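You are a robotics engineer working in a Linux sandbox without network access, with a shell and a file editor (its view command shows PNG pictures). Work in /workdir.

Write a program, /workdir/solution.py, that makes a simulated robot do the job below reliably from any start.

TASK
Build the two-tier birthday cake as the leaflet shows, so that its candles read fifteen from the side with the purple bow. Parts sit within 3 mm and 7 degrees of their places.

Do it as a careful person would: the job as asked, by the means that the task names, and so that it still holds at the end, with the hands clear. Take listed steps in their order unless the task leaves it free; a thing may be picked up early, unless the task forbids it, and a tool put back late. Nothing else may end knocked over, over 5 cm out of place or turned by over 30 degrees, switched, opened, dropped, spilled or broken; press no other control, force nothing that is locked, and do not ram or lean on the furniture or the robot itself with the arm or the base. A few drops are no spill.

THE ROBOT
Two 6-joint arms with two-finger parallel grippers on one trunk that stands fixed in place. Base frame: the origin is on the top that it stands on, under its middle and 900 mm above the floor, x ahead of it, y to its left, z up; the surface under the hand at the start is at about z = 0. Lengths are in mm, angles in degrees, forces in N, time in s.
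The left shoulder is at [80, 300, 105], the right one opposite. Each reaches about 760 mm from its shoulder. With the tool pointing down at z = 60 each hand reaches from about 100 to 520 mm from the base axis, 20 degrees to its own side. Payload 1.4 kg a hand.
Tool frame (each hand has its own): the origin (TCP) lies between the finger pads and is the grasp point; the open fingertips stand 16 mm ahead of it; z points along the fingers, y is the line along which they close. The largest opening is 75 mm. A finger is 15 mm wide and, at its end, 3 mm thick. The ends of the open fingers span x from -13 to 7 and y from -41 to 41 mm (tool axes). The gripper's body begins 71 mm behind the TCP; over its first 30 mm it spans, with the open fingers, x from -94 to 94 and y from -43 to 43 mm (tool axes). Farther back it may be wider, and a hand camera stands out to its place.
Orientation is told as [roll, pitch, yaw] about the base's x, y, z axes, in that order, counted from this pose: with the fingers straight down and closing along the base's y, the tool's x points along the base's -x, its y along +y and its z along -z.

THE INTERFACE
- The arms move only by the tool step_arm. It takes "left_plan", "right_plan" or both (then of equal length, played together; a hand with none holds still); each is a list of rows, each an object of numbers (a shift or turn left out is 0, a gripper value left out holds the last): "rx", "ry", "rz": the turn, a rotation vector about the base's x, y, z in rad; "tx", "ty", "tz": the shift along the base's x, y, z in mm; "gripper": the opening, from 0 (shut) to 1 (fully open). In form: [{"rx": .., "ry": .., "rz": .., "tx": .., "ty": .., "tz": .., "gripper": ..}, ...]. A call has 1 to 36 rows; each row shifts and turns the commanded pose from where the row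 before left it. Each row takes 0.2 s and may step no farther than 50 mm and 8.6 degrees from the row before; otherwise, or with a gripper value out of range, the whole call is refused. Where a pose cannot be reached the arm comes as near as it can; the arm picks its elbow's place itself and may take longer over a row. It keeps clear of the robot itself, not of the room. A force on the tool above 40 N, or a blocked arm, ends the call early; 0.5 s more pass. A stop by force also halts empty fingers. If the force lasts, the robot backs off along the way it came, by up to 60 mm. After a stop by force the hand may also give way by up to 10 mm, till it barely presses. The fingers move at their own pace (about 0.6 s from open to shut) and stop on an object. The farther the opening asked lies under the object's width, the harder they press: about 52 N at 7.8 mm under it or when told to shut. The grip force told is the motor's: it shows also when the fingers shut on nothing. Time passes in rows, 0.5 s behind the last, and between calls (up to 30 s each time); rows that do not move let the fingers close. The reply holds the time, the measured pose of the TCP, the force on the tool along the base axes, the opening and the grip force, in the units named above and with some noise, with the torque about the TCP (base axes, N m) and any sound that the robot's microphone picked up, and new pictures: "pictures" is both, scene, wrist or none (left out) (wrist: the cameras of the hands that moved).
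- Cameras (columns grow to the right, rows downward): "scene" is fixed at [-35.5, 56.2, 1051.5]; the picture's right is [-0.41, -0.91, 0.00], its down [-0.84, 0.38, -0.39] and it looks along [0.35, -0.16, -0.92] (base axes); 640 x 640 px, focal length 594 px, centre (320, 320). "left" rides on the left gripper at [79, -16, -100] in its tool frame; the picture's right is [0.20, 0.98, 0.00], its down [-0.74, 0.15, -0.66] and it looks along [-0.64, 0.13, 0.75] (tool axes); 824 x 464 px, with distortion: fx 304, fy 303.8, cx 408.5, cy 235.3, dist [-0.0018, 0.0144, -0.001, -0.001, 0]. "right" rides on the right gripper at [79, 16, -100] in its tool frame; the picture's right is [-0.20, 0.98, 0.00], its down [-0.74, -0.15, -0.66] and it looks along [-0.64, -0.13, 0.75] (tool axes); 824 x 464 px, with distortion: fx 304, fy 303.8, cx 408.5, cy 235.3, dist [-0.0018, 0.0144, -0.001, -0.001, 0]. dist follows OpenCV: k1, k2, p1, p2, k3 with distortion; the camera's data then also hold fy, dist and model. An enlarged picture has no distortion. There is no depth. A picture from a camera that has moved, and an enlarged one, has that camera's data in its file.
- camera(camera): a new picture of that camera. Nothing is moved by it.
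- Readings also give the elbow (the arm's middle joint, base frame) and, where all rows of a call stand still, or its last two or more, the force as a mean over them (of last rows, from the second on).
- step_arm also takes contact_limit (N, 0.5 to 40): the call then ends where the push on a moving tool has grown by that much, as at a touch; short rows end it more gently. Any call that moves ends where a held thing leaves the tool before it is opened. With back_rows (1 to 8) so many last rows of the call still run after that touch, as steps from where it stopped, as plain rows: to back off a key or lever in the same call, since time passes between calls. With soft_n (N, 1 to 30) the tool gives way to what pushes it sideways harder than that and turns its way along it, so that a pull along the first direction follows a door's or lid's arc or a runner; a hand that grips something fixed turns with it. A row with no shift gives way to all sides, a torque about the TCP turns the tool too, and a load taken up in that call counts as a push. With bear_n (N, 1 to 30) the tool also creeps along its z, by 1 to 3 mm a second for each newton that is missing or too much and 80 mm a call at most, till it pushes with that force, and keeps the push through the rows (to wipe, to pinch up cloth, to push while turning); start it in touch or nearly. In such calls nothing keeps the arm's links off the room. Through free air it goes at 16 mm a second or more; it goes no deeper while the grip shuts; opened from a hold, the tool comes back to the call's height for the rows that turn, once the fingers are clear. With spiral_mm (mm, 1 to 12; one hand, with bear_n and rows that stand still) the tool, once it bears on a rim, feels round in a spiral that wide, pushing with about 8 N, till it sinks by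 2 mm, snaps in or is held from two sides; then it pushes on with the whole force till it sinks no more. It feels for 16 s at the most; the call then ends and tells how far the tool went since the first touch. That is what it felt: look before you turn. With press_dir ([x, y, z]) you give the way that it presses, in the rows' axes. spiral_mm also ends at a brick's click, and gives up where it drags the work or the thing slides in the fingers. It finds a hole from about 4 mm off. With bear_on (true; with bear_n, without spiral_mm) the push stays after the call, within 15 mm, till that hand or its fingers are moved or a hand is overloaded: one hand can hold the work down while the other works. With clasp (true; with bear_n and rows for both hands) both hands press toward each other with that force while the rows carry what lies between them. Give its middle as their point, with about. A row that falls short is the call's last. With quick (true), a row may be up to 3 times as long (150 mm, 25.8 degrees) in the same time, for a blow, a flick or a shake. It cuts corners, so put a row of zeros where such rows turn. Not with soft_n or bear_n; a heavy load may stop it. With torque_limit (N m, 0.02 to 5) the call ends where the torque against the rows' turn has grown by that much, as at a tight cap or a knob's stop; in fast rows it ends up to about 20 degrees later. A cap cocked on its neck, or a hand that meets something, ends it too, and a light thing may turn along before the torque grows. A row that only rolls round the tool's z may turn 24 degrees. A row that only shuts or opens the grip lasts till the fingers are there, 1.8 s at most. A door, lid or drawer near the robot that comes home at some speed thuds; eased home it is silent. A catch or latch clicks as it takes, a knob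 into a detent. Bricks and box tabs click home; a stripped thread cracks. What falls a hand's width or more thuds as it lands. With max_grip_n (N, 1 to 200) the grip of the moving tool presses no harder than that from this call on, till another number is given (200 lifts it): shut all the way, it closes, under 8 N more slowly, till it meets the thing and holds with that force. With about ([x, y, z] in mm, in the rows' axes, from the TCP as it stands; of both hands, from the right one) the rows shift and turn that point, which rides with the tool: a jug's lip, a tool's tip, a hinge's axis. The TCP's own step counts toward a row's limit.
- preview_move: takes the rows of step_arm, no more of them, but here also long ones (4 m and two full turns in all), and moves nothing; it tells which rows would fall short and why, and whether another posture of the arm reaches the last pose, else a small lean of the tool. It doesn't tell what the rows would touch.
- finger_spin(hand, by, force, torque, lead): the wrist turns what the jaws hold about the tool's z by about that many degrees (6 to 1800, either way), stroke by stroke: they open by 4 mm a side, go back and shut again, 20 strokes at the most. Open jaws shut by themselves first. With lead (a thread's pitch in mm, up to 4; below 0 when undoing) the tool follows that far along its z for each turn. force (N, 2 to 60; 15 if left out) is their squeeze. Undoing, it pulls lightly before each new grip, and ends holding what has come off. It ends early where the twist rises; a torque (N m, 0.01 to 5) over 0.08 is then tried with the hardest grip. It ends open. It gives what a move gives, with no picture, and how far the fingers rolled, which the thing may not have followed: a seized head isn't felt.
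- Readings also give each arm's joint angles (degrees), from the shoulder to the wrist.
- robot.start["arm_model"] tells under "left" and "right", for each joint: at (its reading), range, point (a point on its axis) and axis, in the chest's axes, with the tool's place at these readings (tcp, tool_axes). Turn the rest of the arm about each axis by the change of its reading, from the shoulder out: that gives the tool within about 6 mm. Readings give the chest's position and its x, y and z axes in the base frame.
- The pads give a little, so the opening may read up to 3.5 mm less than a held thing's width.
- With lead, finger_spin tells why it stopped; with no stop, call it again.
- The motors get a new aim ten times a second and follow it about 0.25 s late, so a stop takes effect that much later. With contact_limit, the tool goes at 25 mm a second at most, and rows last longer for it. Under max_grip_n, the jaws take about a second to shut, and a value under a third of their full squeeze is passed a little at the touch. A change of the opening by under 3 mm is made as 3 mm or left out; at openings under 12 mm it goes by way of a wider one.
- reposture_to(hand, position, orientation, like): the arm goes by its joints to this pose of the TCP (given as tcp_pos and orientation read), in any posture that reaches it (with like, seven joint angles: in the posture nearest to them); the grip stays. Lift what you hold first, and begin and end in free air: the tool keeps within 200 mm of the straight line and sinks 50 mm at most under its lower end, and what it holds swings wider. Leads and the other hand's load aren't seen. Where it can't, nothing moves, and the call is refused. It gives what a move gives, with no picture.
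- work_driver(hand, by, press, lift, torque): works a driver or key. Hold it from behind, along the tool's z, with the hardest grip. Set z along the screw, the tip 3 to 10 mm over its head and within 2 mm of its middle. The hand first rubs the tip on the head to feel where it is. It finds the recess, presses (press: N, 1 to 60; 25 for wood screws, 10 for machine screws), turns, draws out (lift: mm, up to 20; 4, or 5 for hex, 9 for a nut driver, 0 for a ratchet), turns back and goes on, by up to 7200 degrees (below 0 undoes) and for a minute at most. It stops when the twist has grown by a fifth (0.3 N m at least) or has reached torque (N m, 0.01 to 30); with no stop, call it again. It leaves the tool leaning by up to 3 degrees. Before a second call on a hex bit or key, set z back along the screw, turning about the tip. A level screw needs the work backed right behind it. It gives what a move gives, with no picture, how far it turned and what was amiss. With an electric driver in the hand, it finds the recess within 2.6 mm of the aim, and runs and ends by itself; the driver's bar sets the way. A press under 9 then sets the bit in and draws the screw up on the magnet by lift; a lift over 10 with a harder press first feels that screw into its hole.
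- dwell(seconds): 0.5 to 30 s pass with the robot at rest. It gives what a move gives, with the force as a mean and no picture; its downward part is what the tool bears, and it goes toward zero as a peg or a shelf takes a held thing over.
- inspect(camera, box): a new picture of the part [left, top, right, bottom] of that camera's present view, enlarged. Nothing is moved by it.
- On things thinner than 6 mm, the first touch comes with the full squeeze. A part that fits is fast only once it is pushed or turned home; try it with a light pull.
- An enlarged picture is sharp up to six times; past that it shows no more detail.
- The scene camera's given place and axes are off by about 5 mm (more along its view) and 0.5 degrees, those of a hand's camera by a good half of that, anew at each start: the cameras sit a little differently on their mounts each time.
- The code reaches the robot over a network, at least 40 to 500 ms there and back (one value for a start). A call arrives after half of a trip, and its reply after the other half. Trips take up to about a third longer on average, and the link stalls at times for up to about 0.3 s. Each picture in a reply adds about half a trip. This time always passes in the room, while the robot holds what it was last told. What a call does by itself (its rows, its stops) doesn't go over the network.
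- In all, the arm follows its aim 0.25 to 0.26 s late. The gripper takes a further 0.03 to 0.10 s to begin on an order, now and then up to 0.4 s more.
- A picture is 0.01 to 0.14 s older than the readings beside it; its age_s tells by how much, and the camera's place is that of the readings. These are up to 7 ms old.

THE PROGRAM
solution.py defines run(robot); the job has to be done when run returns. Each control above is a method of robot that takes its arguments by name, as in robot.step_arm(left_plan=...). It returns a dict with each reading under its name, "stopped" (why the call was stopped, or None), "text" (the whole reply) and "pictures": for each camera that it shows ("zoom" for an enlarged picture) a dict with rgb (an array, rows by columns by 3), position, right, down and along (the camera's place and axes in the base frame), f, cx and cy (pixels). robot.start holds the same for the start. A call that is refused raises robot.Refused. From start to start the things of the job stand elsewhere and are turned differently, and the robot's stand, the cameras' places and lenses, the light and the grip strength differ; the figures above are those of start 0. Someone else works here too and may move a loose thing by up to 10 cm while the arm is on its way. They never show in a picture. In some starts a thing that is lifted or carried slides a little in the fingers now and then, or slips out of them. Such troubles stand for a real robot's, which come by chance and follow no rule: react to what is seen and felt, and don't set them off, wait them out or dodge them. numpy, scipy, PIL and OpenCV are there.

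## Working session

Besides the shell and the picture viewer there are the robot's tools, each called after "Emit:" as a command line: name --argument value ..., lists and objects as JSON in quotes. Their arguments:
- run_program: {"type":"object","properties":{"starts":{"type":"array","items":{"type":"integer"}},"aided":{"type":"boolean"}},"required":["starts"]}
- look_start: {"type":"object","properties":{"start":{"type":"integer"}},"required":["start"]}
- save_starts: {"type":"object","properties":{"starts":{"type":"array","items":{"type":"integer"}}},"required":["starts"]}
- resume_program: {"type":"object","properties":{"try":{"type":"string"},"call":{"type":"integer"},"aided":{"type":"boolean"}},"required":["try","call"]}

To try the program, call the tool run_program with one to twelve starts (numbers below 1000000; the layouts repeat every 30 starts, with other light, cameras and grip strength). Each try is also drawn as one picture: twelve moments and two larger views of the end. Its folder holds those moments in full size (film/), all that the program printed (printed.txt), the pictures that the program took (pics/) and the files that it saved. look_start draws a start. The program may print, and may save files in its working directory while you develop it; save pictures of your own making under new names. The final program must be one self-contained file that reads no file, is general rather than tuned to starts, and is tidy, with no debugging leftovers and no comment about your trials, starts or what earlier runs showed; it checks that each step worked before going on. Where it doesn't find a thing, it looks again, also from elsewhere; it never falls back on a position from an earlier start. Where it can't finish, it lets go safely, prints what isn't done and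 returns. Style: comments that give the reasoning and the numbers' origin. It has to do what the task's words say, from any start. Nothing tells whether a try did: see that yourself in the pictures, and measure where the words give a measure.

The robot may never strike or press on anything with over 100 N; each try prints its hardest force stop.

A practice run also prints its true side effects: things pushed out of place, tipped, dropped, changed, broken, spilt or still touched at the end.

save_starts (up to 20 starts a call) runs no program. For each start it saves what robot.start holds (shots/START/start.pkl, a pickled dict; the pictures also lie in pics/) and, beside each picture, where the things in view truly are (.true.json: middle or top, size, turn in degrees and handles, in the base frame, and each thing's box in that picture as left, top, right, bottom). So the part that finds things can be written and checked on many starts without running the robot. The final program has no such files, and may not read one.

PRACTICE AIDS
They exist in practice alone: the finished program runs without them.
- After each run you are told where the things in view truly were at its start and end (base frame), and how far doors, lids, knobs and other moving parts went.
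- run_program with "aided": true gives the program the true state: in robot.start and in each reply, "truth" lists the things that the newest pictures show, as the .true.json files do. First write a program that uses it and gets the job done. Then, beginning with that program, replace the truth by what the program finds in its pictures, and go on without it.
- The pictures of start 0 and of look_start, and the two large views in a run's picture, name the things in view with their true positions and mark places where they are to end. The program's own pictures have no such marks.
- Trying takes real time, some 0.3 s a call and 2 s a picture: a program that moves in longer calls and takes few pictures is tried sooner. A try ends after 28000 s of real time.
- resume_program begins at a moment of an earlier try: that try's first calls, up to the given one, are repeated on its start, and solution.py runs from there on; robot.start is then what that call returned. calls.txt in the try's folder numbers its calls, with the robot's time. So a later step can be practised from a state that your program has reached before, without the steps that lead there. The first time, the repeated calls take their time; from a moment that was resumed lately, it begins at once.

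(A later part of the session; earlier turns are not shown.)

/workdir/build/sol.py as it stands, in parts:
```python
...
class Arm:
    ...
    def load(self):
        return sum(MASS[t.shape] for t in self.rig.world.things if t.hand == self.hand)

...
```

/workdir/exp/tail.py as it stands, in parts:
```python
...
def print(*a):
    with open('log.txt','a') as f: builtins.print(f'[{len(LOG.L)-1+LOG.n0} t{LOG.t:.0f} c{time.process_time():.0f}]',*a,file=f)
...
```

```bash
cd /workdir; cat src/g_put.py; cat exp/tail.py
```

```text
# ---------------------------------------------------------------- fitting a part into its seat

# How far a part's tip may miss and still be led in: the hole's half width less the tip's.
CATCH = {PILLAR: 4.5, SMALL_CAKE: 2.2, CROWN: 2.2, **dict.fromkeys(ROSES.values(), 3), **dict.fromkeys(CANDLES.values(), 2)}


class Fitting:
    """The way of a held part into its seat, watched by both cameras."""

    def __init__(self, eyes, plan, base, local):
        """The seat is the pose `local` on the thing `base`."""
        self.eyes, self.world, self.base, self.local = eyes, eyes.world, base, local
        self.thing, self.hand, self.arm = plan.thing, plan.hand, eyes.rig.arms[plan.hand]
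        self.low, self.depth, self.hover = HEIGHTS[plan.thing.shape]
        self.catch, self.name = CATCH[plan.thing.shape], plan.thing.shape.name
        self.planned, self.turn = plan.thing.T, plan.grip @ plan.thing.T     # the turn it goes in with
        self.sides = []          # the places from which the other camera has looked
        # The small cake hides most of the large one, so the pillars serve as landmarks too.
        self.marks = [base] + self.world.named(PILLAR) * (plan.thing.shape is SMALL_CAKE)

    @property
    def seat(self):
        return self.base.T @ self.local

    def tool(self, height, aside=(0, 0)):
        """The tool's pose with the part so far above its seat."""
        return shifted(self.seat, (*aside, height)) @ self.turn @ inv(self.thing.T)

    def height(self):
        return self.world.where(self.thing)[2, 3] - self.seat[2, 3]

    def way(self):
        """Readings and openings on the way down, and on the way out without the part."""
        tools = [self.tool(self.hover), self.tool(self.depth / 2), self.tool(self.low), self.tool(self.low) @ pose((0, 0, -BACK))]
        return (self.world.readings_for(self.hand, np.array(tools), self.arm.load),
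                self.arm.state.width + LET_GO * np.array([0, 0, 1, 1]))

    def rise_to(self, height):
        self.arm.slide(shifted(self.arm.tool, (height - self.height()) * UP), anyhow=True)

    def change_side(self):
        """Takes the other camera to a new side of the seat, out of this arm's way; tells whether it got there."""
        sweep = [self.world.arm_solids(self.hand, ArmState(q, 0, width)) for q, width in zip(*self.way())]
        points = np.vstack([self.thing.shape.skin, np.outer(np.linspace(-4, self.depth / 2, 20), UP)])
        before = self.sides + [apply(self.tool(0), CAMERA[self.hand][None, :3, 3])[0]]
        moved = self.eyes.view_from(OTHER[self.hand], apply(shifted(self.seat, (self.depth + 6) * UP), points),
                                    before, sweep, [self.thing], rise=(10, 42))
        self.sides.append((self.world.tool(OTHER[self.hand]) @ CAMERA[OTHER[self.hand]])[:3, 3])
        return moved

    def gauge(self, spread_, wide=True):
        return self.eyes.gauge(self.thing, [OTHER[self.hand], self.hand], spread_, *self.marks, wide=wide)

    def sight(self, spread_, sides):
        """Measures the part, from so many more sides if need be, till its tip is known to a quarter of the catch."""
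        seen = self.gauge(spread_)
        for _ in range(sides):
            if seen and self.world.tip_doubt(self.thing, self.base) < self.catch / 4 or not self.change_side():
                break
            seen = self.gauge((0.1, 0.2))
        if not seen:
            raise Setback(f"the {self.name} cannot be made out above its place")
        space = Space(self.world, self.hand, [self.thing], [])
        if (np.linalg.norm(to_twist(inv(self.planned) @ self.thing.T)[3:]) > 12 * DEG
                or space.gap(*self.way()).min() < GRAZE - 2):
            raise Setback(f"the {self.name} sits otherwise in the fingers than was planned for")

    def run(self):
        """Ends with the part ready to be let go; after a setback it is held well above its seat."""
        self.eyes.rig.go(self.hand, self.way()[0][0])
        self.change_side()
        self.sight((2.5, 5), 2)
        try:
            self.perch() if self.thing.shape is SMALL_CAKE else self.plug()
        except Setback:
            self.rise_to(max(self.hover, self.height()))
            raise

    def plug(self):
        """Pokes the part into its hole. If the measured spot is missed twice, spots round it are tried."""
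        spread_ = (0.3, 0.6)
        for aside in np.vstack([np.zeros((2, 2)), circle(0.8 * self.catch, 0, n=5)[[0, 2, 4, 1, 3], :2]]):
            self.arm.slide(self.tool(self.depth + 6, aside))
            self.sight(spread_, 2 * (len(self.sides) < 5))
            self.arm.poke(self.tool(self.depth, aside), self.thing.T[:3, 3], 20, self.catch / 3, 6)
            if self.sink():
                return
            self.rise_to(self.depth + 5)
            spread_ = (1, 2.5)
        self.world.shunned[self.hand].append(self.arm.state.q)
        raise Setback(f"the {self.name} does not find its way in")

    def sink(self):
        """Lowers the part as far as it goes; tells whether that is far enough for it to drop home."""
        enough = max(self.depth - 12, self.low + 3.5)
        stalled = False
        # Short steps keep the push under 7 N, should the part stand on the hole's rim. The joints'
        # friction may swallow such a step, but not a dip.
        while (before := self.height()) > self.low + 1:
            dipped = stalled or before > self.depth - 5
            self.arm.dip(self.thing.T[:3, 3], 5) if dipped else self.arm.slide(self.tool(max(before - 10, self.low - 3)), step=4)
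            stalled = self.height() > before - 1.5
            if stalled and dipped:
                break
        # The hand also sinks when the part slides between the fingers, or down beside its seat.
        if (self.height() > enough or not self.gauge((2, 3), wide=False) or self.height() > enough
                or np.linalg.norm((self.world.where(self.thing) - self.seat)[:2, 3]) > self.catch + 4):
            return False
        if self.height() > self.low + 1.5:
            self.rise_to(max(self.height() - 10, self.low - 4))
        return True

    def perch(self):
        """Holds the small cake just above the pillars' heads: at a touch, the eased arm would push it on.

        Squeezed, its pegs stand up to 8 mm inside their holes along the fingers' line, and spring into
        them when it is let go. That evens out 1.5 mm along this line, but nothing across it.
        """
        pegs, aside = np.array([(x, y, 0) for x, y in PILLAR_HOLES]), np.zeros(2)
        # What is good enough grows with each try, from half of the catch to all of it.
        for within in np.linspace(0.5, 1, 8) * self.catch:
            self.arm.slide(self.tool(self.depth + 7, aside))
            self.sight((0.5, 1), 2 * (len(self.sides) < 4))
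            self.arm.poke(self.tool(self.depth + 1.5, aside), self.thing.T[:3, 3], 45, self.catch / 3, 0)
            if self.height() > self.depth + 3:
                self.arm.dip(self.thing.T[:3, 3], self.height() - self.depth - 1.5)
            seen = self.gauge((0.5, 0.7), wide=False)
            misses = (apply(self.world.where(self.thing), pegs) - apply(self.seat, pegs)) * (1, 1, 0)
            aside = np.clip(aside - 0.3 * misses.mean(0)[:2], -3, 3)
            line = unit(self.arm.tool[:3, 1] * (1, 1, 0))
            misses -= line * np.clip(misses.mean(0) @ line, -1.5, 1.5)
            if seen and np.linalg.norm(misses, axis=1).max() < within and self.height() < self.depth + 3.5:
                return
            self.rise_to(self.depth + 6)
        raise Setback(f"the {self.name} cannot be stood true on the pillars")


# ======================================================== development tail
import os, pickle, time, traceback, builtins, sys
NAMES={'pillar':'white cake pillar','red rose':'red rose pick','yellow rose':'yellow rose pick','crown':'gold crown topper','candle 1':'purple one candle','candle 5':'purple five candle','small cake':'small pink cake','large cake':'large pink cake'}
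np.set_printoptions(linewidth=200,suppress=True,precision=2)
class Log:
    def __init__(s,robot): s.r=robot;s.start=robot.start;s.Refused=robot.Refused;s.L=[('start',{},s.slim(robot.start))];s.t=robot.start['time'];s.n0=0;s.truth=[]
    def slim(s,r): return dict(r,pictures={c:{k:v for k,v in p.items() if k!='rgb'} for c,p in r['pictures'].items()})
    def __getattr__(s,n):
        if n.startswith('__'): raise AttributeError(n)
        def f(**k):
            r=getattr(s.r,n)(**k);s.L.append((n,k,s.slim(r)));s.t=r.get('time',s.t)
            if r['pictures']: s.truth=r.get('truth',[]);s.npic=s.__dict__.get('npic',0)+1
            return r
        return f
LOG=None;T_CAP=3000
def print(*a):
    with open('log.txt','a') as f: builtins.print(f'[{len(LOG.L)-1+LOG.n0} t{LOG.t:.0f} c{time.process_time():.0f}]',*a,file=f)
SHAPES={x.name:x for x in (BIG_CAKE,LEAFLET,*BOARDS.values(),*STATIONS,BOTTLE)}
CLASSES={c.__name__:c for c in (Job,Lookout,Place,Rig,Arm,World,Thing,View,ArmState,Plan,Solids,Lines)}
class Pk(pickle.Pickler):
    def persistent_id(s,o):
        if isinstance(o,Shape): return 'S'+o.name
        if isinstance(o,Log): return 'R'
        if isinstance(o,type) and CLASSES.get(o.__name__) is o: return 'C'+o.__name__
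class Un(pickle.Unpickler):
    def persistent_load(s,p): return SHAPES[p[1:]] if p[0]=='S' else CLASSES[p[1:]] if p[0]=='C' else LOG
def dump(o,f):
    with open(f,'wb') as h: Pk(h).dump(o)
def checkpoint(job):
    n=len(LOG.L)-1+LOG.n0;v=job.rig.views;job.rig.views=v[-2:];dump(job,f'ck{n}.pkl');job.rig.views=v;print('checkpoint',n)
_measure=World.measure
SEEN=[]
def measure(self,view,thing,guess=None,need=0.5):
    l=_measure(self,view,thing,guess,need)
    if getattr(view,'verbose',False) and thing.shape.name in NAMES:
        T=self.where(thing,view.arms);c=(T@thing.shape.middle)[:3,3];tt=[t for t in getattr(view,'truth',[]) if t['name']==NAMES[thing.shape.name]];e=''
        if tt:
            t=min(tt,key=lambda t:np.linalg.norm(c-t['centre']));e=f"err {(c-t['centre']).round(1)} tilt {np.arccos(min(1,T[2,2]))/DEG:.0f}/{t['tilt']}"
        if l is not None and (thing.shape is not BIG_CAKE or l.share<.65):
            print('  see',view.hand[0],thing.shape.name,thing.hand or '',f'{l.share:.2f} n{l.count}/{l.whole} s{l.surprise:.1f}',(l.twist*[1,1,1,57,57,57]).round(1),e)
            if thing.shape is not BIG_CAKE and (l.share<.75 or thing.shape is SMALL_CAKE and (thing.hand or c[2]>150)): save_crop(view,l)
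    return l
def save_crop(view,l,size=200):
    lo=l.pixels.min(0);hi=l.pixels.max(0);c=(lo+hi)/2;w=(hi-lo).max()*.65+14;s=size/(2*w)
    M=np.array([[s,0,size/2-s*c[0]],[0,s,size/2-s*c[1]]]);im=cv2.warpAffine(view.rgb,M,(size,size),flags=cv2.INTER_CUBIC)
    for p,t in zip(l.pixels,l.trust):
        a=M@np.r_[p,1];cv2.circle(im,(int(a[0]*16),int(a[1]*16)),13,(0,255,0) if t>.6 else (255,0,255),-1,cv2.LINE_AA,4)
    os.makedirs('crops',exist_ok=True);cv2.imwrite(f'crops/{len(LOG.L)-1+LOG.n0:04d}_{len(os.listdir("crops")):03d}_{view.hand[0]}_{l.share*100:.0f}.jpg',im[...,::-1])
World.measure=measure
_look=Lookout.look
def look(self,hand,*things):
    p=self.rig.picture
    def picture(h):
        v=p(h);v.verbose=True;v.truth=LOG.truth;return v
    self.rig.picture=picture
    try: return _look(self,hand,*things)
    finally: del self.rig.picture
Lookout.look=look
def traced(owner,name,fmt):
    f=getattr(owner,name) if owner else globals()[name]
    def g(*a,**k):
        t=time.process_time();r=f(*a,**k);print(name,fmt(r,*a),f'({time.process_time()-t:.0f}s)');return r
    setattr(owner,name,g) if owner else globals().__setitem__(name,g)
def leanof(T): return f"lean {np.arccos(np.clip(-T[2,2],-1,1))/DEG:.0f}"
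def fplan(p,*a): return f"{p.thing.shape.name} {p.hand} cost {p.cost:.1f} w{p.width:.0f} z{p.grip[2,3]:.0f} {leanof(p.grip)} at {None if p.at is None else p.at[:3,3].round()}" if p.hand else 'none'
traced(None,'plan_pick',lambda p,*a:fplan(p)+(f" from {p.thing.T[:3,3].round()} tilt {np.arccos(p.thing.T[2,2])/DEG:.0f}" if p.hand else ''));traced(None,'plan_held',fplan)
traced(Lookout,'find_missing',lambda r,*a:[(t.shape.name,round(float(t.score),2),(t.T@t.shape.middle)[:3,3].round().astype(int).tolist(),round(np.arccos(np.clip(t.T[2,2],-1,1))/DEG)) for t in r])
traced(Arm,'shut',lambda r,arm,*a:(arm.state.width,arm.squeeze));traced(Arm,'shut_gently',lambda r,arm,*a:(arm.state.width,arm.squeeze))
traced(Arm,'poke',lambda r,arm,goal,tip,*a:((apply(arm.tool,tip[None])-apply(goal,tip[None]))[0].round(1),LOG.L[-1][2][arm.hand+'_force']))
traced(Lookout,'gauge',lambda r,e,t,h,sp,*b:(''.join(sorted(c[0] for c in r)) or 'FAIL')+(' doubt %.2f'%e.world.tip_doubt(t,b[0]) if b else ''));traced(Lookout,'refind',lambda r,e,t,*a:round(float(rate(t,r)[0]),2));traced(Lookout,'seek',lambda r,e,t:t.shape.name);traced(Fitting,'change_side',lambda r,*a:r)
_let_go=Job.let_go
def let_go(self,thing):
    print('let go',(inv(self.seat(self.aim))@self.world.where(thing))[:3,3].round(1),LOG.L[-1][2][thing.hand+'_force']);_let_go(self,thing)
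Job.let_go=let_go
_sits=Job.sits
def sits(self,place,thing):
    off=inv(self.seat(place)@thing.shape.middle)@self.world.where(thing)@thing.shape.middle;r=_sits(self,place,thing)
    if np.linalg.norm(off[:3,3])<20: print('sits',thing.shape.name,r,off[:3,3].round(1),'tilt %.1f'%(angle_between(off[:3,2],UP)/DEG),'' if thing.shape.round else 'yaw %.1f'%(to_twist(off)[5]/DEG))
    return r
Job.sits=sits
_may=Arm.first_barred
def may(self,path):
    r=_may(self,path)
    if r is not None: print('refused',self.hand,(r/DEG).round(),LOG.L[-1][2]['text'].split('(')[-1][:80])
    return r
Arm.first_barred=may
_fill=Job.fill
def fill(self,*a):
    if LOG.t>T_CAP: raise TimeoutError('time cap')
    checkpoint(self);return _fill(self,*a)
Job.fill=fill
_Sb=Setback.__init__
def sb(self,*a):
    Exception.__init__(self,*a);print('SETBACK',*a)
Setback.__init__=sb
_run=run
def run(robot):
    global LOG
    LOG=Log(robot)
    try:
        if RESUME:
            LOG.n0=RESUME[1];job=Un(open(f'/workdir/runs/{RESUME[0]}/ck{RESUME[1]}.pkl','rb')).load();print('done',job.build());job.stand_clear()
        else: _run(LOG)
    except Exception: print(traceback.format_exc());builtins.print(traceback.format_exc()[-300:])
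    finally:
        pickle.dump(LOG.L,open('log.pkl','wb'))
        t=open('log.txt').read();builtins.print(t.split('\n')[-2][:100],'| setbacks',t.count('SETBACK'))
```

```bash
cd /workdir; cat src/e_plan.py; cat tmp/lf2.py; cat tmp/syn.py
```

```text
# ---------------------------------------------------------------- clearance and routes

def finger_spheres():
    sections, rows = np.array(FINGER_SECTIONS[::-1], float), [(-80, 12, -53, 13)]
    for z in (14.7, 9, 2, -7, -17, -29, -48):
        x0, x1, thick = (np.interp(z, sections[:, 0], sections[:, k]) for k in (1, 2, 3))
        count = int(np.ceil((x1 - x0 - thick) / max(thick, 7))) + 1
        rows += [(x, thick / 2, z, thick / 2) for x in np.linspace(x0 + thick / 2, x1 - thick / 2, count)]
    return np.array(rows)


# Spheres are rows (x, y, z, radius). Those away from the fingertips are drawn some mm too large.
FINGER_SPHERES = finger_spheres()
BODY_SPHERES = {hand: np.array([(x, y, -70, 20) for x in (-80, -56, -32, -9) for y in (-31, 0, 31)]
                               + [(-44, 0, z, 36) for z in (-105, -140, -175)] + [(87, -18 * s, -111, 27)]
                               + [(x, -7 * s, -113, 18) for x in (5, 30, 55)], float) for hand, s in SIDE.items()}
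ALONG_LINKS = np.array([np.interp(np.r_[0.4:1:4j, 1.2:2:5j, 2.5, 3], range(4), row) for row in np.eye(4)]).T
LINK_RADIUS = 48

# The robot's mast and the arms' feet, and the back of the table, which is crowded with the kitchen's things.
ROOM = Solids.of([Piece(np.vstack([circle(65, 0, 15), circle(65, 630, -87, -13)]))]
                 + [p for x, y, _ in BASE.values() for p in box((x - 38, x + 38), (y - 102, y + 102), (0, 58))]
                 + box((735, 1200), (-900, 900), (0, 450)) + box((530, 735), (-900, -200), (0, 170)))
MARGIN = 20          # in free moves: the arm trails its path by up to a degree, 9 mm at the hand
GRAZE = -1.5         # the least gap of all: the spheres stand out of the true fingers by about that
TRAVEL_COST = np.array([1.0, 1.0, 0.8, 0.6, 0.5, 0.4])
USEFUL_MIN = JOINT_MIN + np.array([0, 0, 10, 0, 0, 0]) * DEG      # an elbow that is nearly straight cannot be steered
HOME = np.array([0, -10, 75, 75, 0, 0]) * DEG
PARKS = {hand: np.array([(35 * s, -30, 80, 75, 0, 0), (75 * s, 0, 65, 80, 0, 0)]) * DEG for hand, s in SIDE.items()}


def hand_spheres(hand, tool, width):
    """The middles (..., n, 3) and the radii of a gripper's spheres; width may be an array too."""
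    local = np.vstack([FINGER_SPHERES, FINGER_SPHERES * (1, -1, 1, 1), BODY_SPHERES[hand]])
    side = np.repeat([0.5, -0.5, 0], [len(FINGER_SPHERES)] * 2 + [len(BODY_SPHERES[hand])])
    return apply(tool, local[:, :3] + (np.asarray(width)[..., None] * side)[..., None] * (0, 1, 0)), local[:, 3]


def joint_room(q):
    """How far the nearest joint is from its limit."""
    return np.minimum(q - USEFUL_MIN, JOINT_MAX - q).min(-1)


class Space:
    """What one arm, with what it holds, has to keep clear of."""

    def __init__(self, world, hand, without=(), others=None):
        """others: the solids of the other arm, if it is not to be taken as it stands."""
        self.world, self.hand = world, hand
        held = [t for t in world.things if t.hand == hand]
        self.load = sum(MASS[t.shape] for t in held)
        self.held = np.vstack([np.zeros((0, 3))] + [apply(t.T, t.shape.skin) for t in held if t not in without])
        if others is None:
            others = [world.arm_solids(OTHER[hand], world.arms[OTHER[hand]])]
        self.solids = Solids.join([ROOM] + world.solids(list(without) + held) + others)

    def joints(self, tool):
        return self.world.readings_for(self.hand, tool, self.load)

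    def gap(self, q, width, far=MARGIN + 5.0):
        """The least gap at readings q (n, 6); minus infinity where a joint is at its limit."""
        gaps, inside = np.full(len(q), -np.inf), joint_room(q) > 2 * DEG
        if not inside.any():
            return gaps
        tool, points = self.world.chain_at(self.hand, q[inside], self.load)
        middles, radii = hand_spheres(self.hand, tool, np.broadcast_to(width, len(q))[inside])
        middles, radii = np.hstack([middles, apply(tool, self.held)]), np.r_[radii, np.ones(len(self.held))]
        # The hand against the arm's own foot and upper arm.
        own = np.hstack([points[:, :1] * (1, 1, 0.3), points[:, :1], (ALONG_LINKS @ points)[:, :3]])
        near = np.linalg.norm(middles[:, ::2, None] - own[:, None], axis=-1) - radii[::2, None] - LINK_RADIUS
        middles, radii = np.hstack([middles, ALONG_LINKS @ points]), np.r_[radii, np.full(len(ALONG_LINKS), LINK_RADIUS)]
        gaps[inside] = np.minimum(np.minimum(self.solids.gap(middles, radii, far), middles[..., 2] - radii).min(1),
                                  near.min((1, 2)))
        # A posture at which a move has failed counts as an obstacle some 8 degrees wide.
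        for failed in self.world.shunned[self.hand]:
            gaps = np.minimum(gaps, 100 * (np.linalg.norm((q - failed) * TRAVEL_COST, axis=1) - 8 * DEG))
        return gaps


def route(space, width, start, goal, joints=lambda q: q, weights=TRAVEL_COST, lift=None):
    """Clear straight legs between two states; None if there are none.

    The states are joint readings, unless `joints` makes readings of them. A tree of paths grows
    from each end, at random and toward the state `lift`, till a leg joins the two.
    """
    rng, ends = space.world.rng, np.array([start, goal])
    lift = np.r_[(start[0] + goal[0]) / 2, HOME[1:]] if lift is None else lift
    tight = np.minimum(space.gap(joints(ends), width), MARGIN)
    if tight[1] < GRAZE:
        return None
    tight[0] = max(tight[0], -30)

    def length(a, b):
        return np.linalg.norm((a - b) * weights, axis=-1)

    def reached(a, b, count):
        """For legs from states a to states b: which of `count` states along each are reached."""
        states = np.linspace(a, b, count + 1)[1:].reshape(-1, len(start))
        # Near its ends a route may be as tight as they are.
        need = np.minimum(margin, (tight - 2 + 50 * length(states[:, None], ends)).min(1))
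        return np.minimum.accumulate((space.gap(joints(states), width) > need).reshape(count, -1))

    def first_clear(a, b):
        return next((k for k in np.flatnonzero(reached(a, b, 6)[-1])
                     if reached(a[k], b[k], int(length(a[k], b[k]) / 0.04) + 1).all()), None)

    def grow(tree, tips, count=30):
        size = rng.uniform(0.15, 1, (count, 1))
        aims = start + (goal - start) * np.clip(rng.uniform(-0.5, 1.5, (count, 1)), 0, 1)
        aims += (lift - aims) * size * rng.uniform(0, 1, aims.shape) + 0.2 * size * rng.standard_normal(aims.shape) / weights
        stems = length(aims[:, None], tips).argmin(1)
        # Half of the shoots go any way from anywhere: that is what leads out of a narrow place.
        stems[::2] = rng.integers(len(tips), size=count // 2)
        aims[::2] = tips[stems[::2]] + rng.standard_normal(aims[::2].shape) / weights
        shoots = (aims - tips[stems]) * (0.4 / length(aims, tips[stems]))[:, None]
        shares = reached(tips[stems], tips[stems] + shoots, 10).mean(0)
        tree += [tree[k] + [tips[k] + share * shoot] for k, shoot, share in zip(stems, shoots, shares) if share > 0.15]

    trees = [[start]], [[goal]]
    # Where the full margin leaves no way, half of it has to do.
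    for margin in np.clip(np.linspace(1.3, 0.3, 24), 0.5, 1) * MARGIN:
        tips = [np.array([path[-1] for path in tree]) for tree in trees]
        apart = length(tips[0][:, None], tips[1])
        i, j = np.unravel_index(np.argsort(apart * rng.uniform(1, 2, apart.shape), axis=None)[:40], apart.shape)
        if (k := first_clear(tips[0][i], tips[1][j])) is not None:
            path, legs = np.array(trees[0][i[k]] + trees[1][j[k]][::-1]), []
            while len(path) > 1:
                skip = first_clear(path[:1].repeat(len(path) - 2, 0), path[:1:-1]) if len(path) > 2 else None
                step = 1 if skip is None else len(path) - 1 - skip
                legs.append(joints(np.linspace(path[0], path[step], 60)))
                path = path[step:]
            return legs
        for tree, ends_ in zip(trees, tips):
            grow(tree, ends_)
    return None


def level_route(space, width, start, goal):
    """A route between two tool poses that turns the held thing about the vertical alone."""
    def joints(states):
        return space.joints(pose(states[:, :3], rot(2, states[:, 3]) @ start[:3, :3]))

    turn = goal[:3, :3] @ start[:3, :3].T
    turn = np.arctan2(turn[1, 0], turn[0, 0])
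    for turn in (turn, turn - 2 * np.pi * np.sign(turn)):
        a, b = np.r_[start[:3, 3], 0], np.r_[goal[:3, 3], turn]
        legs = route(space, width, a, b, joints, np.array([1 / 350] * 3 + [0.4]), np.r_[(a + b)[:2] / 2, b[2] + 30, turn / 2])
        if legs and np.abs(np.diff(np.vstack(legs), axis=0)).max() < 30 * DEG:
            return legs
    return None


def viewpoint(space, points, seen_from=(), distance=(190, 300), rise=(20, 60), blockers=None, facing=None):
    """Readings from which the hand's camera sees most of the points, and from a new side.

    Gives a few, the best first. facing: the points' normals, if they lie on a surface.
    """
    world, hand, rng, count = space.world, space.hand, space.world.rng, 4000
    middle, high, around = points.mean(0), rng.uniform(*rise, count) * DEG, rng.uniform(0, 2 * np.pi, count)
    outward = np.c_[np.cos(high) * np.cos(around), np.cos(high) * np.sin(around), np.sin(high)]
    away = rng.uniform(*distance, count)
    # The fingers fill the picture's lower middle, so the points go into its upper half.
    R = (frame(-outward, -UP) @ rot(2, rng.normal(0, 1.0, count)) @ rot(0, -rng.uniform(5, 22, count) * DEG)
         @ rot(1, rng.uniform(-25, 25, count) * DEG))
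    cameras = pose(middle + outward * away[:, None], R)
    q = space.joints(cameras @ inv(world.mount(hand)))
    cost = away / distance[0] + 0.35 * np.linalg.norm((q - world.arms[hand].q) * TRAVEL_COST, axis=1)
    for eye in seen_from:
        cost += 2 * np.abs(outward @ unit(eye - middle)) ** 3
    usable = np.flatnonzero(joint_room(q) > 6 * DEG)
    usable = usable[np.argsort(cost[usable])[:400]]
    usable = usable[space.gap(q[usable], world.arms[hand].width) > MARGIN]
    usable = np.r_[usable[:30], rng.permutation(usable[30:])[:40]]
    own = gripper_solids(hand, world.arms[hand].width, False).at(inv(world.mount(hand)))
    for k in usable:
        eye, local = cameras[k, :3, 3], apply(inv(cameras[k]), points)
        shown = ((np.abs(local[:, :2]) < local[:, 2:] * (1.2, 0.68)).all(1) & ~own.hide(np.zeros(3), local, 2)
                 & ~(blockers or space.solids).hide(eye, points, 1))
        cost[k] += 8 * (1 - np.mean(shown * (1 if facing is None else (facing * unit(eye - points)).sum(1) > 0.25)))
    return q[usable[np.argsort(cost[usable])[:4]]]
import sys;sys.path.insert(0,'/workdir')
from rp import *
import rp
def setup(run,ck,tgt,count=5,after=0):
    tgt=np.array(tgt,float)
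    d='/workdir/runs/'+run;L=pickle.load(open(d+'/log.pkl','rb'));fs={};rp.LOG=None
    job=Un(open(f'{d}/ck{ck}.pkl','rb')).load();w=job.world;lf=w.named(LEAFLET)[0]
    for f in sorted(glob.glob(d+'/pics/*.png'),key=lambda f:int(os.path.basename(f).split('_')[0])): fs.setdefault(os.path.basename(f)[:-4].split('_',1)[1],[]).append(f)
    C=[];st={}
    for i,(n,k,r) in enumerate(L):
        if 'left_tcp_pos' in r:
            for h in HANDS:
                q=inverse(h,tool_reading(r,h));tr=np.zeros(6)
                if h in st: tr=np.clip(st[h].travel+(q-st[h].q)/(.5*DEG),-1,1)
                st[h]=ArmState(q,tr,r[h+'_gripper_width'])
        for c,p in r['pictures'].items():
            f=fs[c].pop(0)
            if c=='scene' or i<after: continue
            v=View(c,dict(p,rgb=np.zeros((464,824,3),np.uint8)),dict(st));cam=w.camera(v);loc=apply(inv(cam),tgt[None])
            if v.shows(v.pixels(loc),25)[0] and np.linalg.norm(loc)<420 and not w.blockers(v).hide(cam[:3,3],tgt[None])[0]: C.append((np.linalg.norm(loc),i,f,p,dict(st),c))
    C.sort(key=lambda c:c[0]);print(len(C),[(round(c[0]),c[1]) for c in C[:14]])
    V=[View(c,dict(p,rgb=np.array(Image.open(f).convert('RGB'))),st) for _,i,f,p,st,c in C[:count]]
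    return job,w,V
if __name__=='__main__':
  for run,ck,tgt,sh in (('027_start203',180,(528,66,15),PILLAR),('027_start181',534,(520,175,14),ROSES['red rose'])):
    job,w,V=setup(run,ck,tgt,12,ck)
    for t in w.named(sh):
        if t.T[0,3]>600: w.remove(t)
    for vs in (V[:4],V[4:8],V[8:12]):
        t0=time.time();job.rig.views=vs;r=job.eyes.find_missing(np.array(tgt)*(1,1,0)+(-90,-90,6),np.array(tgt)*(1,1,0)+(90,90,100))
        print([(t.shape.name,round(t.score,2),(t.T@t.shape.middle)[:3,3].round(),t.T[:3,2].round(2)) for t in r],time.time()-t0)
        for t in r: w.remove(t)
import sys;sys.path.insert(0,'/workdir')
from rp import *
LOG=None
TR=pickle.load(open('/workdir/tmp/truth30.pkl','rb'))
def synth(s,seed=0,stage=6):
    T=TR[s];rng=np.random.default_rng(seed*100+s)
    w=World({h:ArmState(PARKS[h][0],np.zeros(6),10) for h in HANDS})
    if seed:
        for h in HANDS: w.errors[h][OFFSET]=ARM_MEAN[OFFSET]+rng.standard_normal(6)*np.array([.4,.4,.4,2.2,1.8,2.8])*DEG
    g=lambda n:[t for t in T if n in t['name']][0]
    big=w.add(BIG_CAKE,truthT(g('large')),(1,1))
    for n,sh in (('trimmings b',BOARDS['left']),('tier b',BOARDS['right']),('leaflet',LEAFLET)): w.add(sh,truthT(g(n)),(1,1))
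    for x,y in PILLAR_HOLES: w.add(PILLAR,big.T@pose((x,y,48)),(1,1))
    for n,hs in ROSE_HOLES.items():
        for x,y in hs: w.add(ROSES[n],big.T@pose((x,y,56)),(1,1))
    sm=w.add(SMALL_CAKE,big.T@pose((0,0,134)) if stage>4 else truthT(g('small'),22),(1,1))
    if stage>5: w.add(CROWN,sm.T@pose((0,0,62)),(1,1))
    for n,k in (('one c','candle 1'),('five c','candle 5')): w.add(CANDLES[k],truthT(g(n),12),(1,1))
    return w
def desc(p): return f"{p.hand[0]}:w{p.width:.0f},z{(p.grip@pose((0,0,0)))[2,3]:.0f},l{np.arccos(np.clip(-p.grip[2,2],-1,1))/DEG:.0f}"
def chain_(w,thing,seat):
    p=plan_pick(w,[thing],seat)
    if p.cost>=20: p=min([p,plan_pick(w,[thing],seat,True)],key=lambda p:p.cost)
    if p.cost==np.inf: return np.inf,'NO GRIP'
    c=p.cost;out=[desc(p)];at=thing.T
    for _ in range(5):
        if thing.hand: w.arms[thing.hand]=ArmState(PARKS[thing.hand][0],np.zeros(6),10)
        w.arms[p.hand]=ArmState(w.readings_for(p.hand,shifted(at,40*UP)@p.grip),np.zeros(6),p.width-.7);thing.hand=p.hand;thing.T=inv(p.grip)
        p=plan_held(w,thing,seat)
        if p.cost==np.inf: out.append('STUCK');c=np.inf;break
        if p.at is None: out.append('put %.1f'%p.cost);break
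        at=p.at;out.append(desc(p)+'(%.0f)'%p.cost)
    else: c=np.inf
    w.arms[thing.hand]=ArmState(PARKS[thing.hand][0],np.zeros(6),10);thing.hand=None;thing.T=seat
    return c,' '.join(out)
if __name__=='__main__':
  seeds=[int(a) for a in sys.argv[1].split(',')];ls=[int(a) for a in sys.argv[2].split(',')] if len(sys.argv)>2 else range(30)
  for s in ls:
    for seed in seeds:
        w=synth(s,seed);sm=w.named(SMALL_CAKE)[0];t=time.time()
        seats={n:sm.T@pose((x,y,SMALL_TOP-CANDLE_PEG)) for n,(x,y) in SLOTS.items()}
        def cost(n): return min(place_costs(w,h,CANDLES[n],Grips.of(CANDLES[n]),seats[n],[CANDLES[m].solids.at(seats[m]) for m in seats if m!=n]).min() for h in HANDS)
        o=''
        for n in sorted(seats,key=cost,reverse=True):
            c,d=chain_(w,w.named(CANDLES[n])[0],seats[n]);o+=f' | {n[-1]} {c:.1f} {d}'
        print(s,seed,round(np.arctan2(sm.T[1,0],sm.T[0,0])/DEG),o,flush=True)
```

```bash
cd /workdir; grep -n "LEAFLET" src/*.py; grep -n -A14 "^def leaflet\|^LEAFLET" src/b_shapes.py | head -50; grep -n "TABLE" src/*.py | head; cat tmp/s2.py; python3 - <<'E'
import pickle
TR=pickle.load(open('/workdir/tmp/truth30.pkl','rb'))
for t in TR[23]: print(t)
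E
```

```text
src/b_shapes.py:211:LEAFLET = Shape("leaflet", [Piece([(x + inward, y, z) for x, z in ends for y in (-210, 210) for inward in (0, thick)])
src/d_find.py:150:    searches.append((LEAFLET, "white", border(PAGE, 60), np.arange(400, 700, 20), np.arange(-450, 250, 20)))
211:LEAFLET = Shape("leaflet", [Piece([(x + inward, y, z) for x, z in ends for y in (-210, 210) for inward in (0, thick)])
212-                            for ends, thick in ((((96, 3), (-54, 265)), -4), (((-97, 0), (-58, 265)), 4))]
213-                + box((-97, 96), (-210, 210), (0, 3)), [Mark(border(PAGE, 9), "white", False, 1.5)])
214-BOTTLE = Shape("bottle", lathe([(0, 33), (165, 33), (212, 15)]), round_=True)
215-
216-
217-def finger_part(*sections):
218-    """From sections (z, least x, greatest x, thickness); y counts from the finger's inner face."""
219-    return Piece([(x, y, z) for z, x0, x1, thick in sections for x in (x0, x1) for y in (0, thick)])
220-
221-
222-FINGER_SECTIONS = [(16, -1, 5, 2.5), (4, -12, 7, 5.5), (-28, -40, 8, 15), (-42, -62, 8, 30), (-64, -62, 8, 30)]
223-FINGER = [finger_part(*FINGER_SECTIONS[:3]), finger_part(*FINGER_SECTIONS[2:]),
224-          finger_part((-42, -62, -60, 30), (-48, -97, -60, 20), (-60, -97, -60, 20))]
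225-FINGERS = {s: Solids.of([Piece(p.corners * (1, s, 1)) for p in FINGER]) for s in (1, -1)}
src/d_find.py:3:ON_TABLE = (8, 8, 0.2, 0.1, 0.1, 4)     # the doubt about a flat thing just found: it cannot tip or float
src/d_find.py:139:    cake = world.add(BIG_CAKE, upright(world.camera(view) @ T), ON_TABLE)
src/d_find.py:154:            world.add(shape, T, ON_TABLE)
src/d_find.py:197:    return world.add(BOTTLE, T, ON_TABLE) if merit > 0.17 else None
src/d_find.py:301:TABLE = (70, -660, 6), (740, 580, 100)      # the box in which loose things can lie within reach
src/g_look.py:85:        self.find_missing(*TABLE)
src/g_look.py:168:            low, high = np.maximum(middle - reach, TABLE[0]), np.minimum(middle + reach, TABLE[1])
src/g_look.py:169:            low[2], high[2] = TABLE[0][2], 280 if np.linalg.norm(middle[:2] - self.cake.T[:2, 3]) < 150 else TABLE[1][2]
src/g_look.py:186:        self.cover(*TABLE, 22)
src/g_look.py:187:        self.find_missing(TABLE[0], (*TABLE[1][:2], 112))
import sys;sys.path.insert(0,'/workdir');sys.path.insert(0,'/workdir/tmp')
from syn import *
s=int(sys.argv[1]);n='candle '+sys.argv[2]
w=synth(s);sm=w.named(SMALL_CAKE)[0];x,y=SLOTS[n];seat=sm.T@pose((x,y,SMALL_TOP-CANDLE_PEG))
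t=w.named(CANDLES[n])[0];G=Grips.of(t.shape)
if len(sys.argv)>3:
    m='candle '+sys.argv[3];w.named(CANDLES[m])[0].T=sm.T@pose((*SLOTS[m],SMALL_TOP-CANDLE_PEG))
print(len(G.T),JOINT_MIN/DEG,JOINT_MAX/DEG)
def nm(k):
    T=G.T[k,0];p=T@pose((0,0,0));return f"w{G.width[k]:.0f} z{T[2,3]:.0f} dir({T[0,2]:+.2f},{T[1,2]:+.2f},{T[2,2]:+.2f}) x({T[0,0]:+.1f},{T[1,0]:+.1f},{T[2,0]:+.1f})"
on=list(ways_on(w,t.shape,G,seat))
for h in HANDS:
    pc=pick_costs(w,h,t,G,t.T)[:,0]
    print(h,'picks',np.isfinite(pc).sum(),'onward',[int(np.isfinite(o[h]).sum()) for o in on])
    for k in np.argsort(pc)[:8]:
        if pc[k]<np.inf: print('  pick',nm(k),'%.1f'%pc[k],[round(float(o[h][k]),1) for o in on],(w.readings_for(h,t.T@G.T[k,0])/DEG).round())
    for k in np.argsort(on[0][h])[:6]:
        if on[0][h][k]<np.inf: print('  put ',nm(k),'%.1f'%on[0][h][k],(w.readings_for(h,seat@G.T[k,0])/DEG).round())
{'name': 'large pink cake', 'centre': [223.0, -29.0, 40.0], 'size': [240.0, 240.0, 80.0], 'yaw': -97.0, 'tilt': 0, 'foot_top_z': [0.0, 80.0]}
{'name': 'white cake pillar', 'centre': [431.0, 169.0, 57.0], 'size': [24.0, 24.0, 94.0], 'yaw': -49.0, 'tilt': 0, 'foot_top_z': [10.0, 104.0]}
{'name': 'white cake pillar', 'centre': [535.0, 349.0, 57.0], 'size': [24.0, 24.0, 94.0], 'yaw': 57.0, 'tilt': 0, 'foot_top_z': [10.0, 104.0]}
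{'name': 'white cake pillar', 'centre': [396.0, 295.0, 57.0], 'size': [24.0, 24.0, 94.0], 'yaw': -110.0, 'tilt': 0, 'foot_top_z': [10.0, 104.0]}
{'name': 'white cake pillar', 'centre': [528.0, 66.0, 15.0], 'size': [24.0, 24.0, 94.0], 'yaw': -2.0, 'tilt': 90, 'foot_top_z': [1.0, 29.0]}
{'name': 'red rose pick', 'centre': [612.0, 329.0, 11.0], 'size': [32.0, 32.0, 48.0], 'yaw': -79.0, 'tilt': 65, 'foot_top_z': [-20.0, 42.0]}
{'name': 'red rose pick', 'centre': [534.0, 175.0, 32.0], 'size': [32.0, 32.0, 48.0], 'yaw': 156.0, 'tilt': 137, 'foot_top_z': [1.0, 62.0]}
{'name': 'yellow rose pick', 'centre': [328.0, 232.0, 34.0], 'size': [32.0, 32.0, 48.0], 'yaw': -92.0, 'tilt': 0, 'foot_top_z': [10.0, 58.0]}
{'name': 'yellow rose pick', 'centre': [293.0, 296.0, 21.0], 'size': [32.0, 32.0, 48.0], 'yaw': 7.0, 'tilt': 65, 'foot_top_z': [-7.0, 49.0]}
{'name': 'small pink cake', 'centre': [321.0, -324.0, 73.0], 'size': [148.0, 148.0, 102.0], 'yaw': -87.0, 'tilt': 0, 'foot_top_z': [22.0, 124.0], 'box': [129, -7, 464, 148]}
{'name': 'purple one candle', 'centre': [172.0, -268.0, 44.0], 'size': [23.0, 12.0, 64.0], 'yaw': -87.0, 'tilt': 0, 'foot_top_z': [12.0, 76.0]}
{'name': 'purple five candle', 'centre': [176.0, -343.0, 44.0], 'size': [23.0, 12.0, 64.0], 'yaw': -87.0, 'tilt': 0, 'foot_top_z': [12.0, 76.0]}
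{'name': 'gold crown topper', 'centre': [179.0, -397.0, 45.0], 'size': [38.0, 38.0, 70.0], 'yaw': -17.0, 'tilt': 0, 'foot_top_z': [10.0, 80.0]}
{'name': 'dark trimmings board', 'centre': [418.0, 255.0, 22.0], 'size': [260.0, 280.0, 44.0], 'yaw': -90.0, 'tilt': 0, 'foot_top_z': [0.0, 44.0]}
{'name': 'water bottle cap', 'centre': [382.0, 412.0, 7.0], 'size': [32.0, 32.0, 14.0], 'yaw': -90.0, 'tilt': 0, 'foot_top_z': [0.0, 14.0]}
{'name': 'dark tier board', 'centre': [277.0, -347.0, 15.0], 'size': [260.0, 280.0, 30.0], 'yaw': -87.0, 'tilt': 0, 'foot_top_z': [0.0, 30.0], 'box': [34, -13, 533, 192]}
{'name': 'leaflet', 'centre': [550.0, -118.0, 133.0], 'size': [420.0, 193.0, 265.0], 'yaw': -90.0, 'tilt': 0, 'foot_top_z': [0.0, 265.0]}
{'name': 'purple mug', 'centre': [648.0, -476.0, 46.0], 'size': [115.0, 76.0, 91.0], 'yaw': 13.0, 'tilt': 0, 'foot_top_z': [0.0, 91.0], 'handles': [[697.0, -465.0, 52.0]]}
{'name': 'water bottle', 'centre': [678.0, 304.0, 106.0], 'size': [65.0, 63.0, 212.0], 'yaw': -98.0, 'tilt': 0, 'foot_top_z': [0.0, 212.0]}
{'name': 'small black dish', 'centre': [755.0, -275.0, 15.0], 'size': [166.0, 162.0, 30.0], 'yaw': -90.0, 'tilt': 0, 'foot_top_z': [0.0, 30.0]}
```

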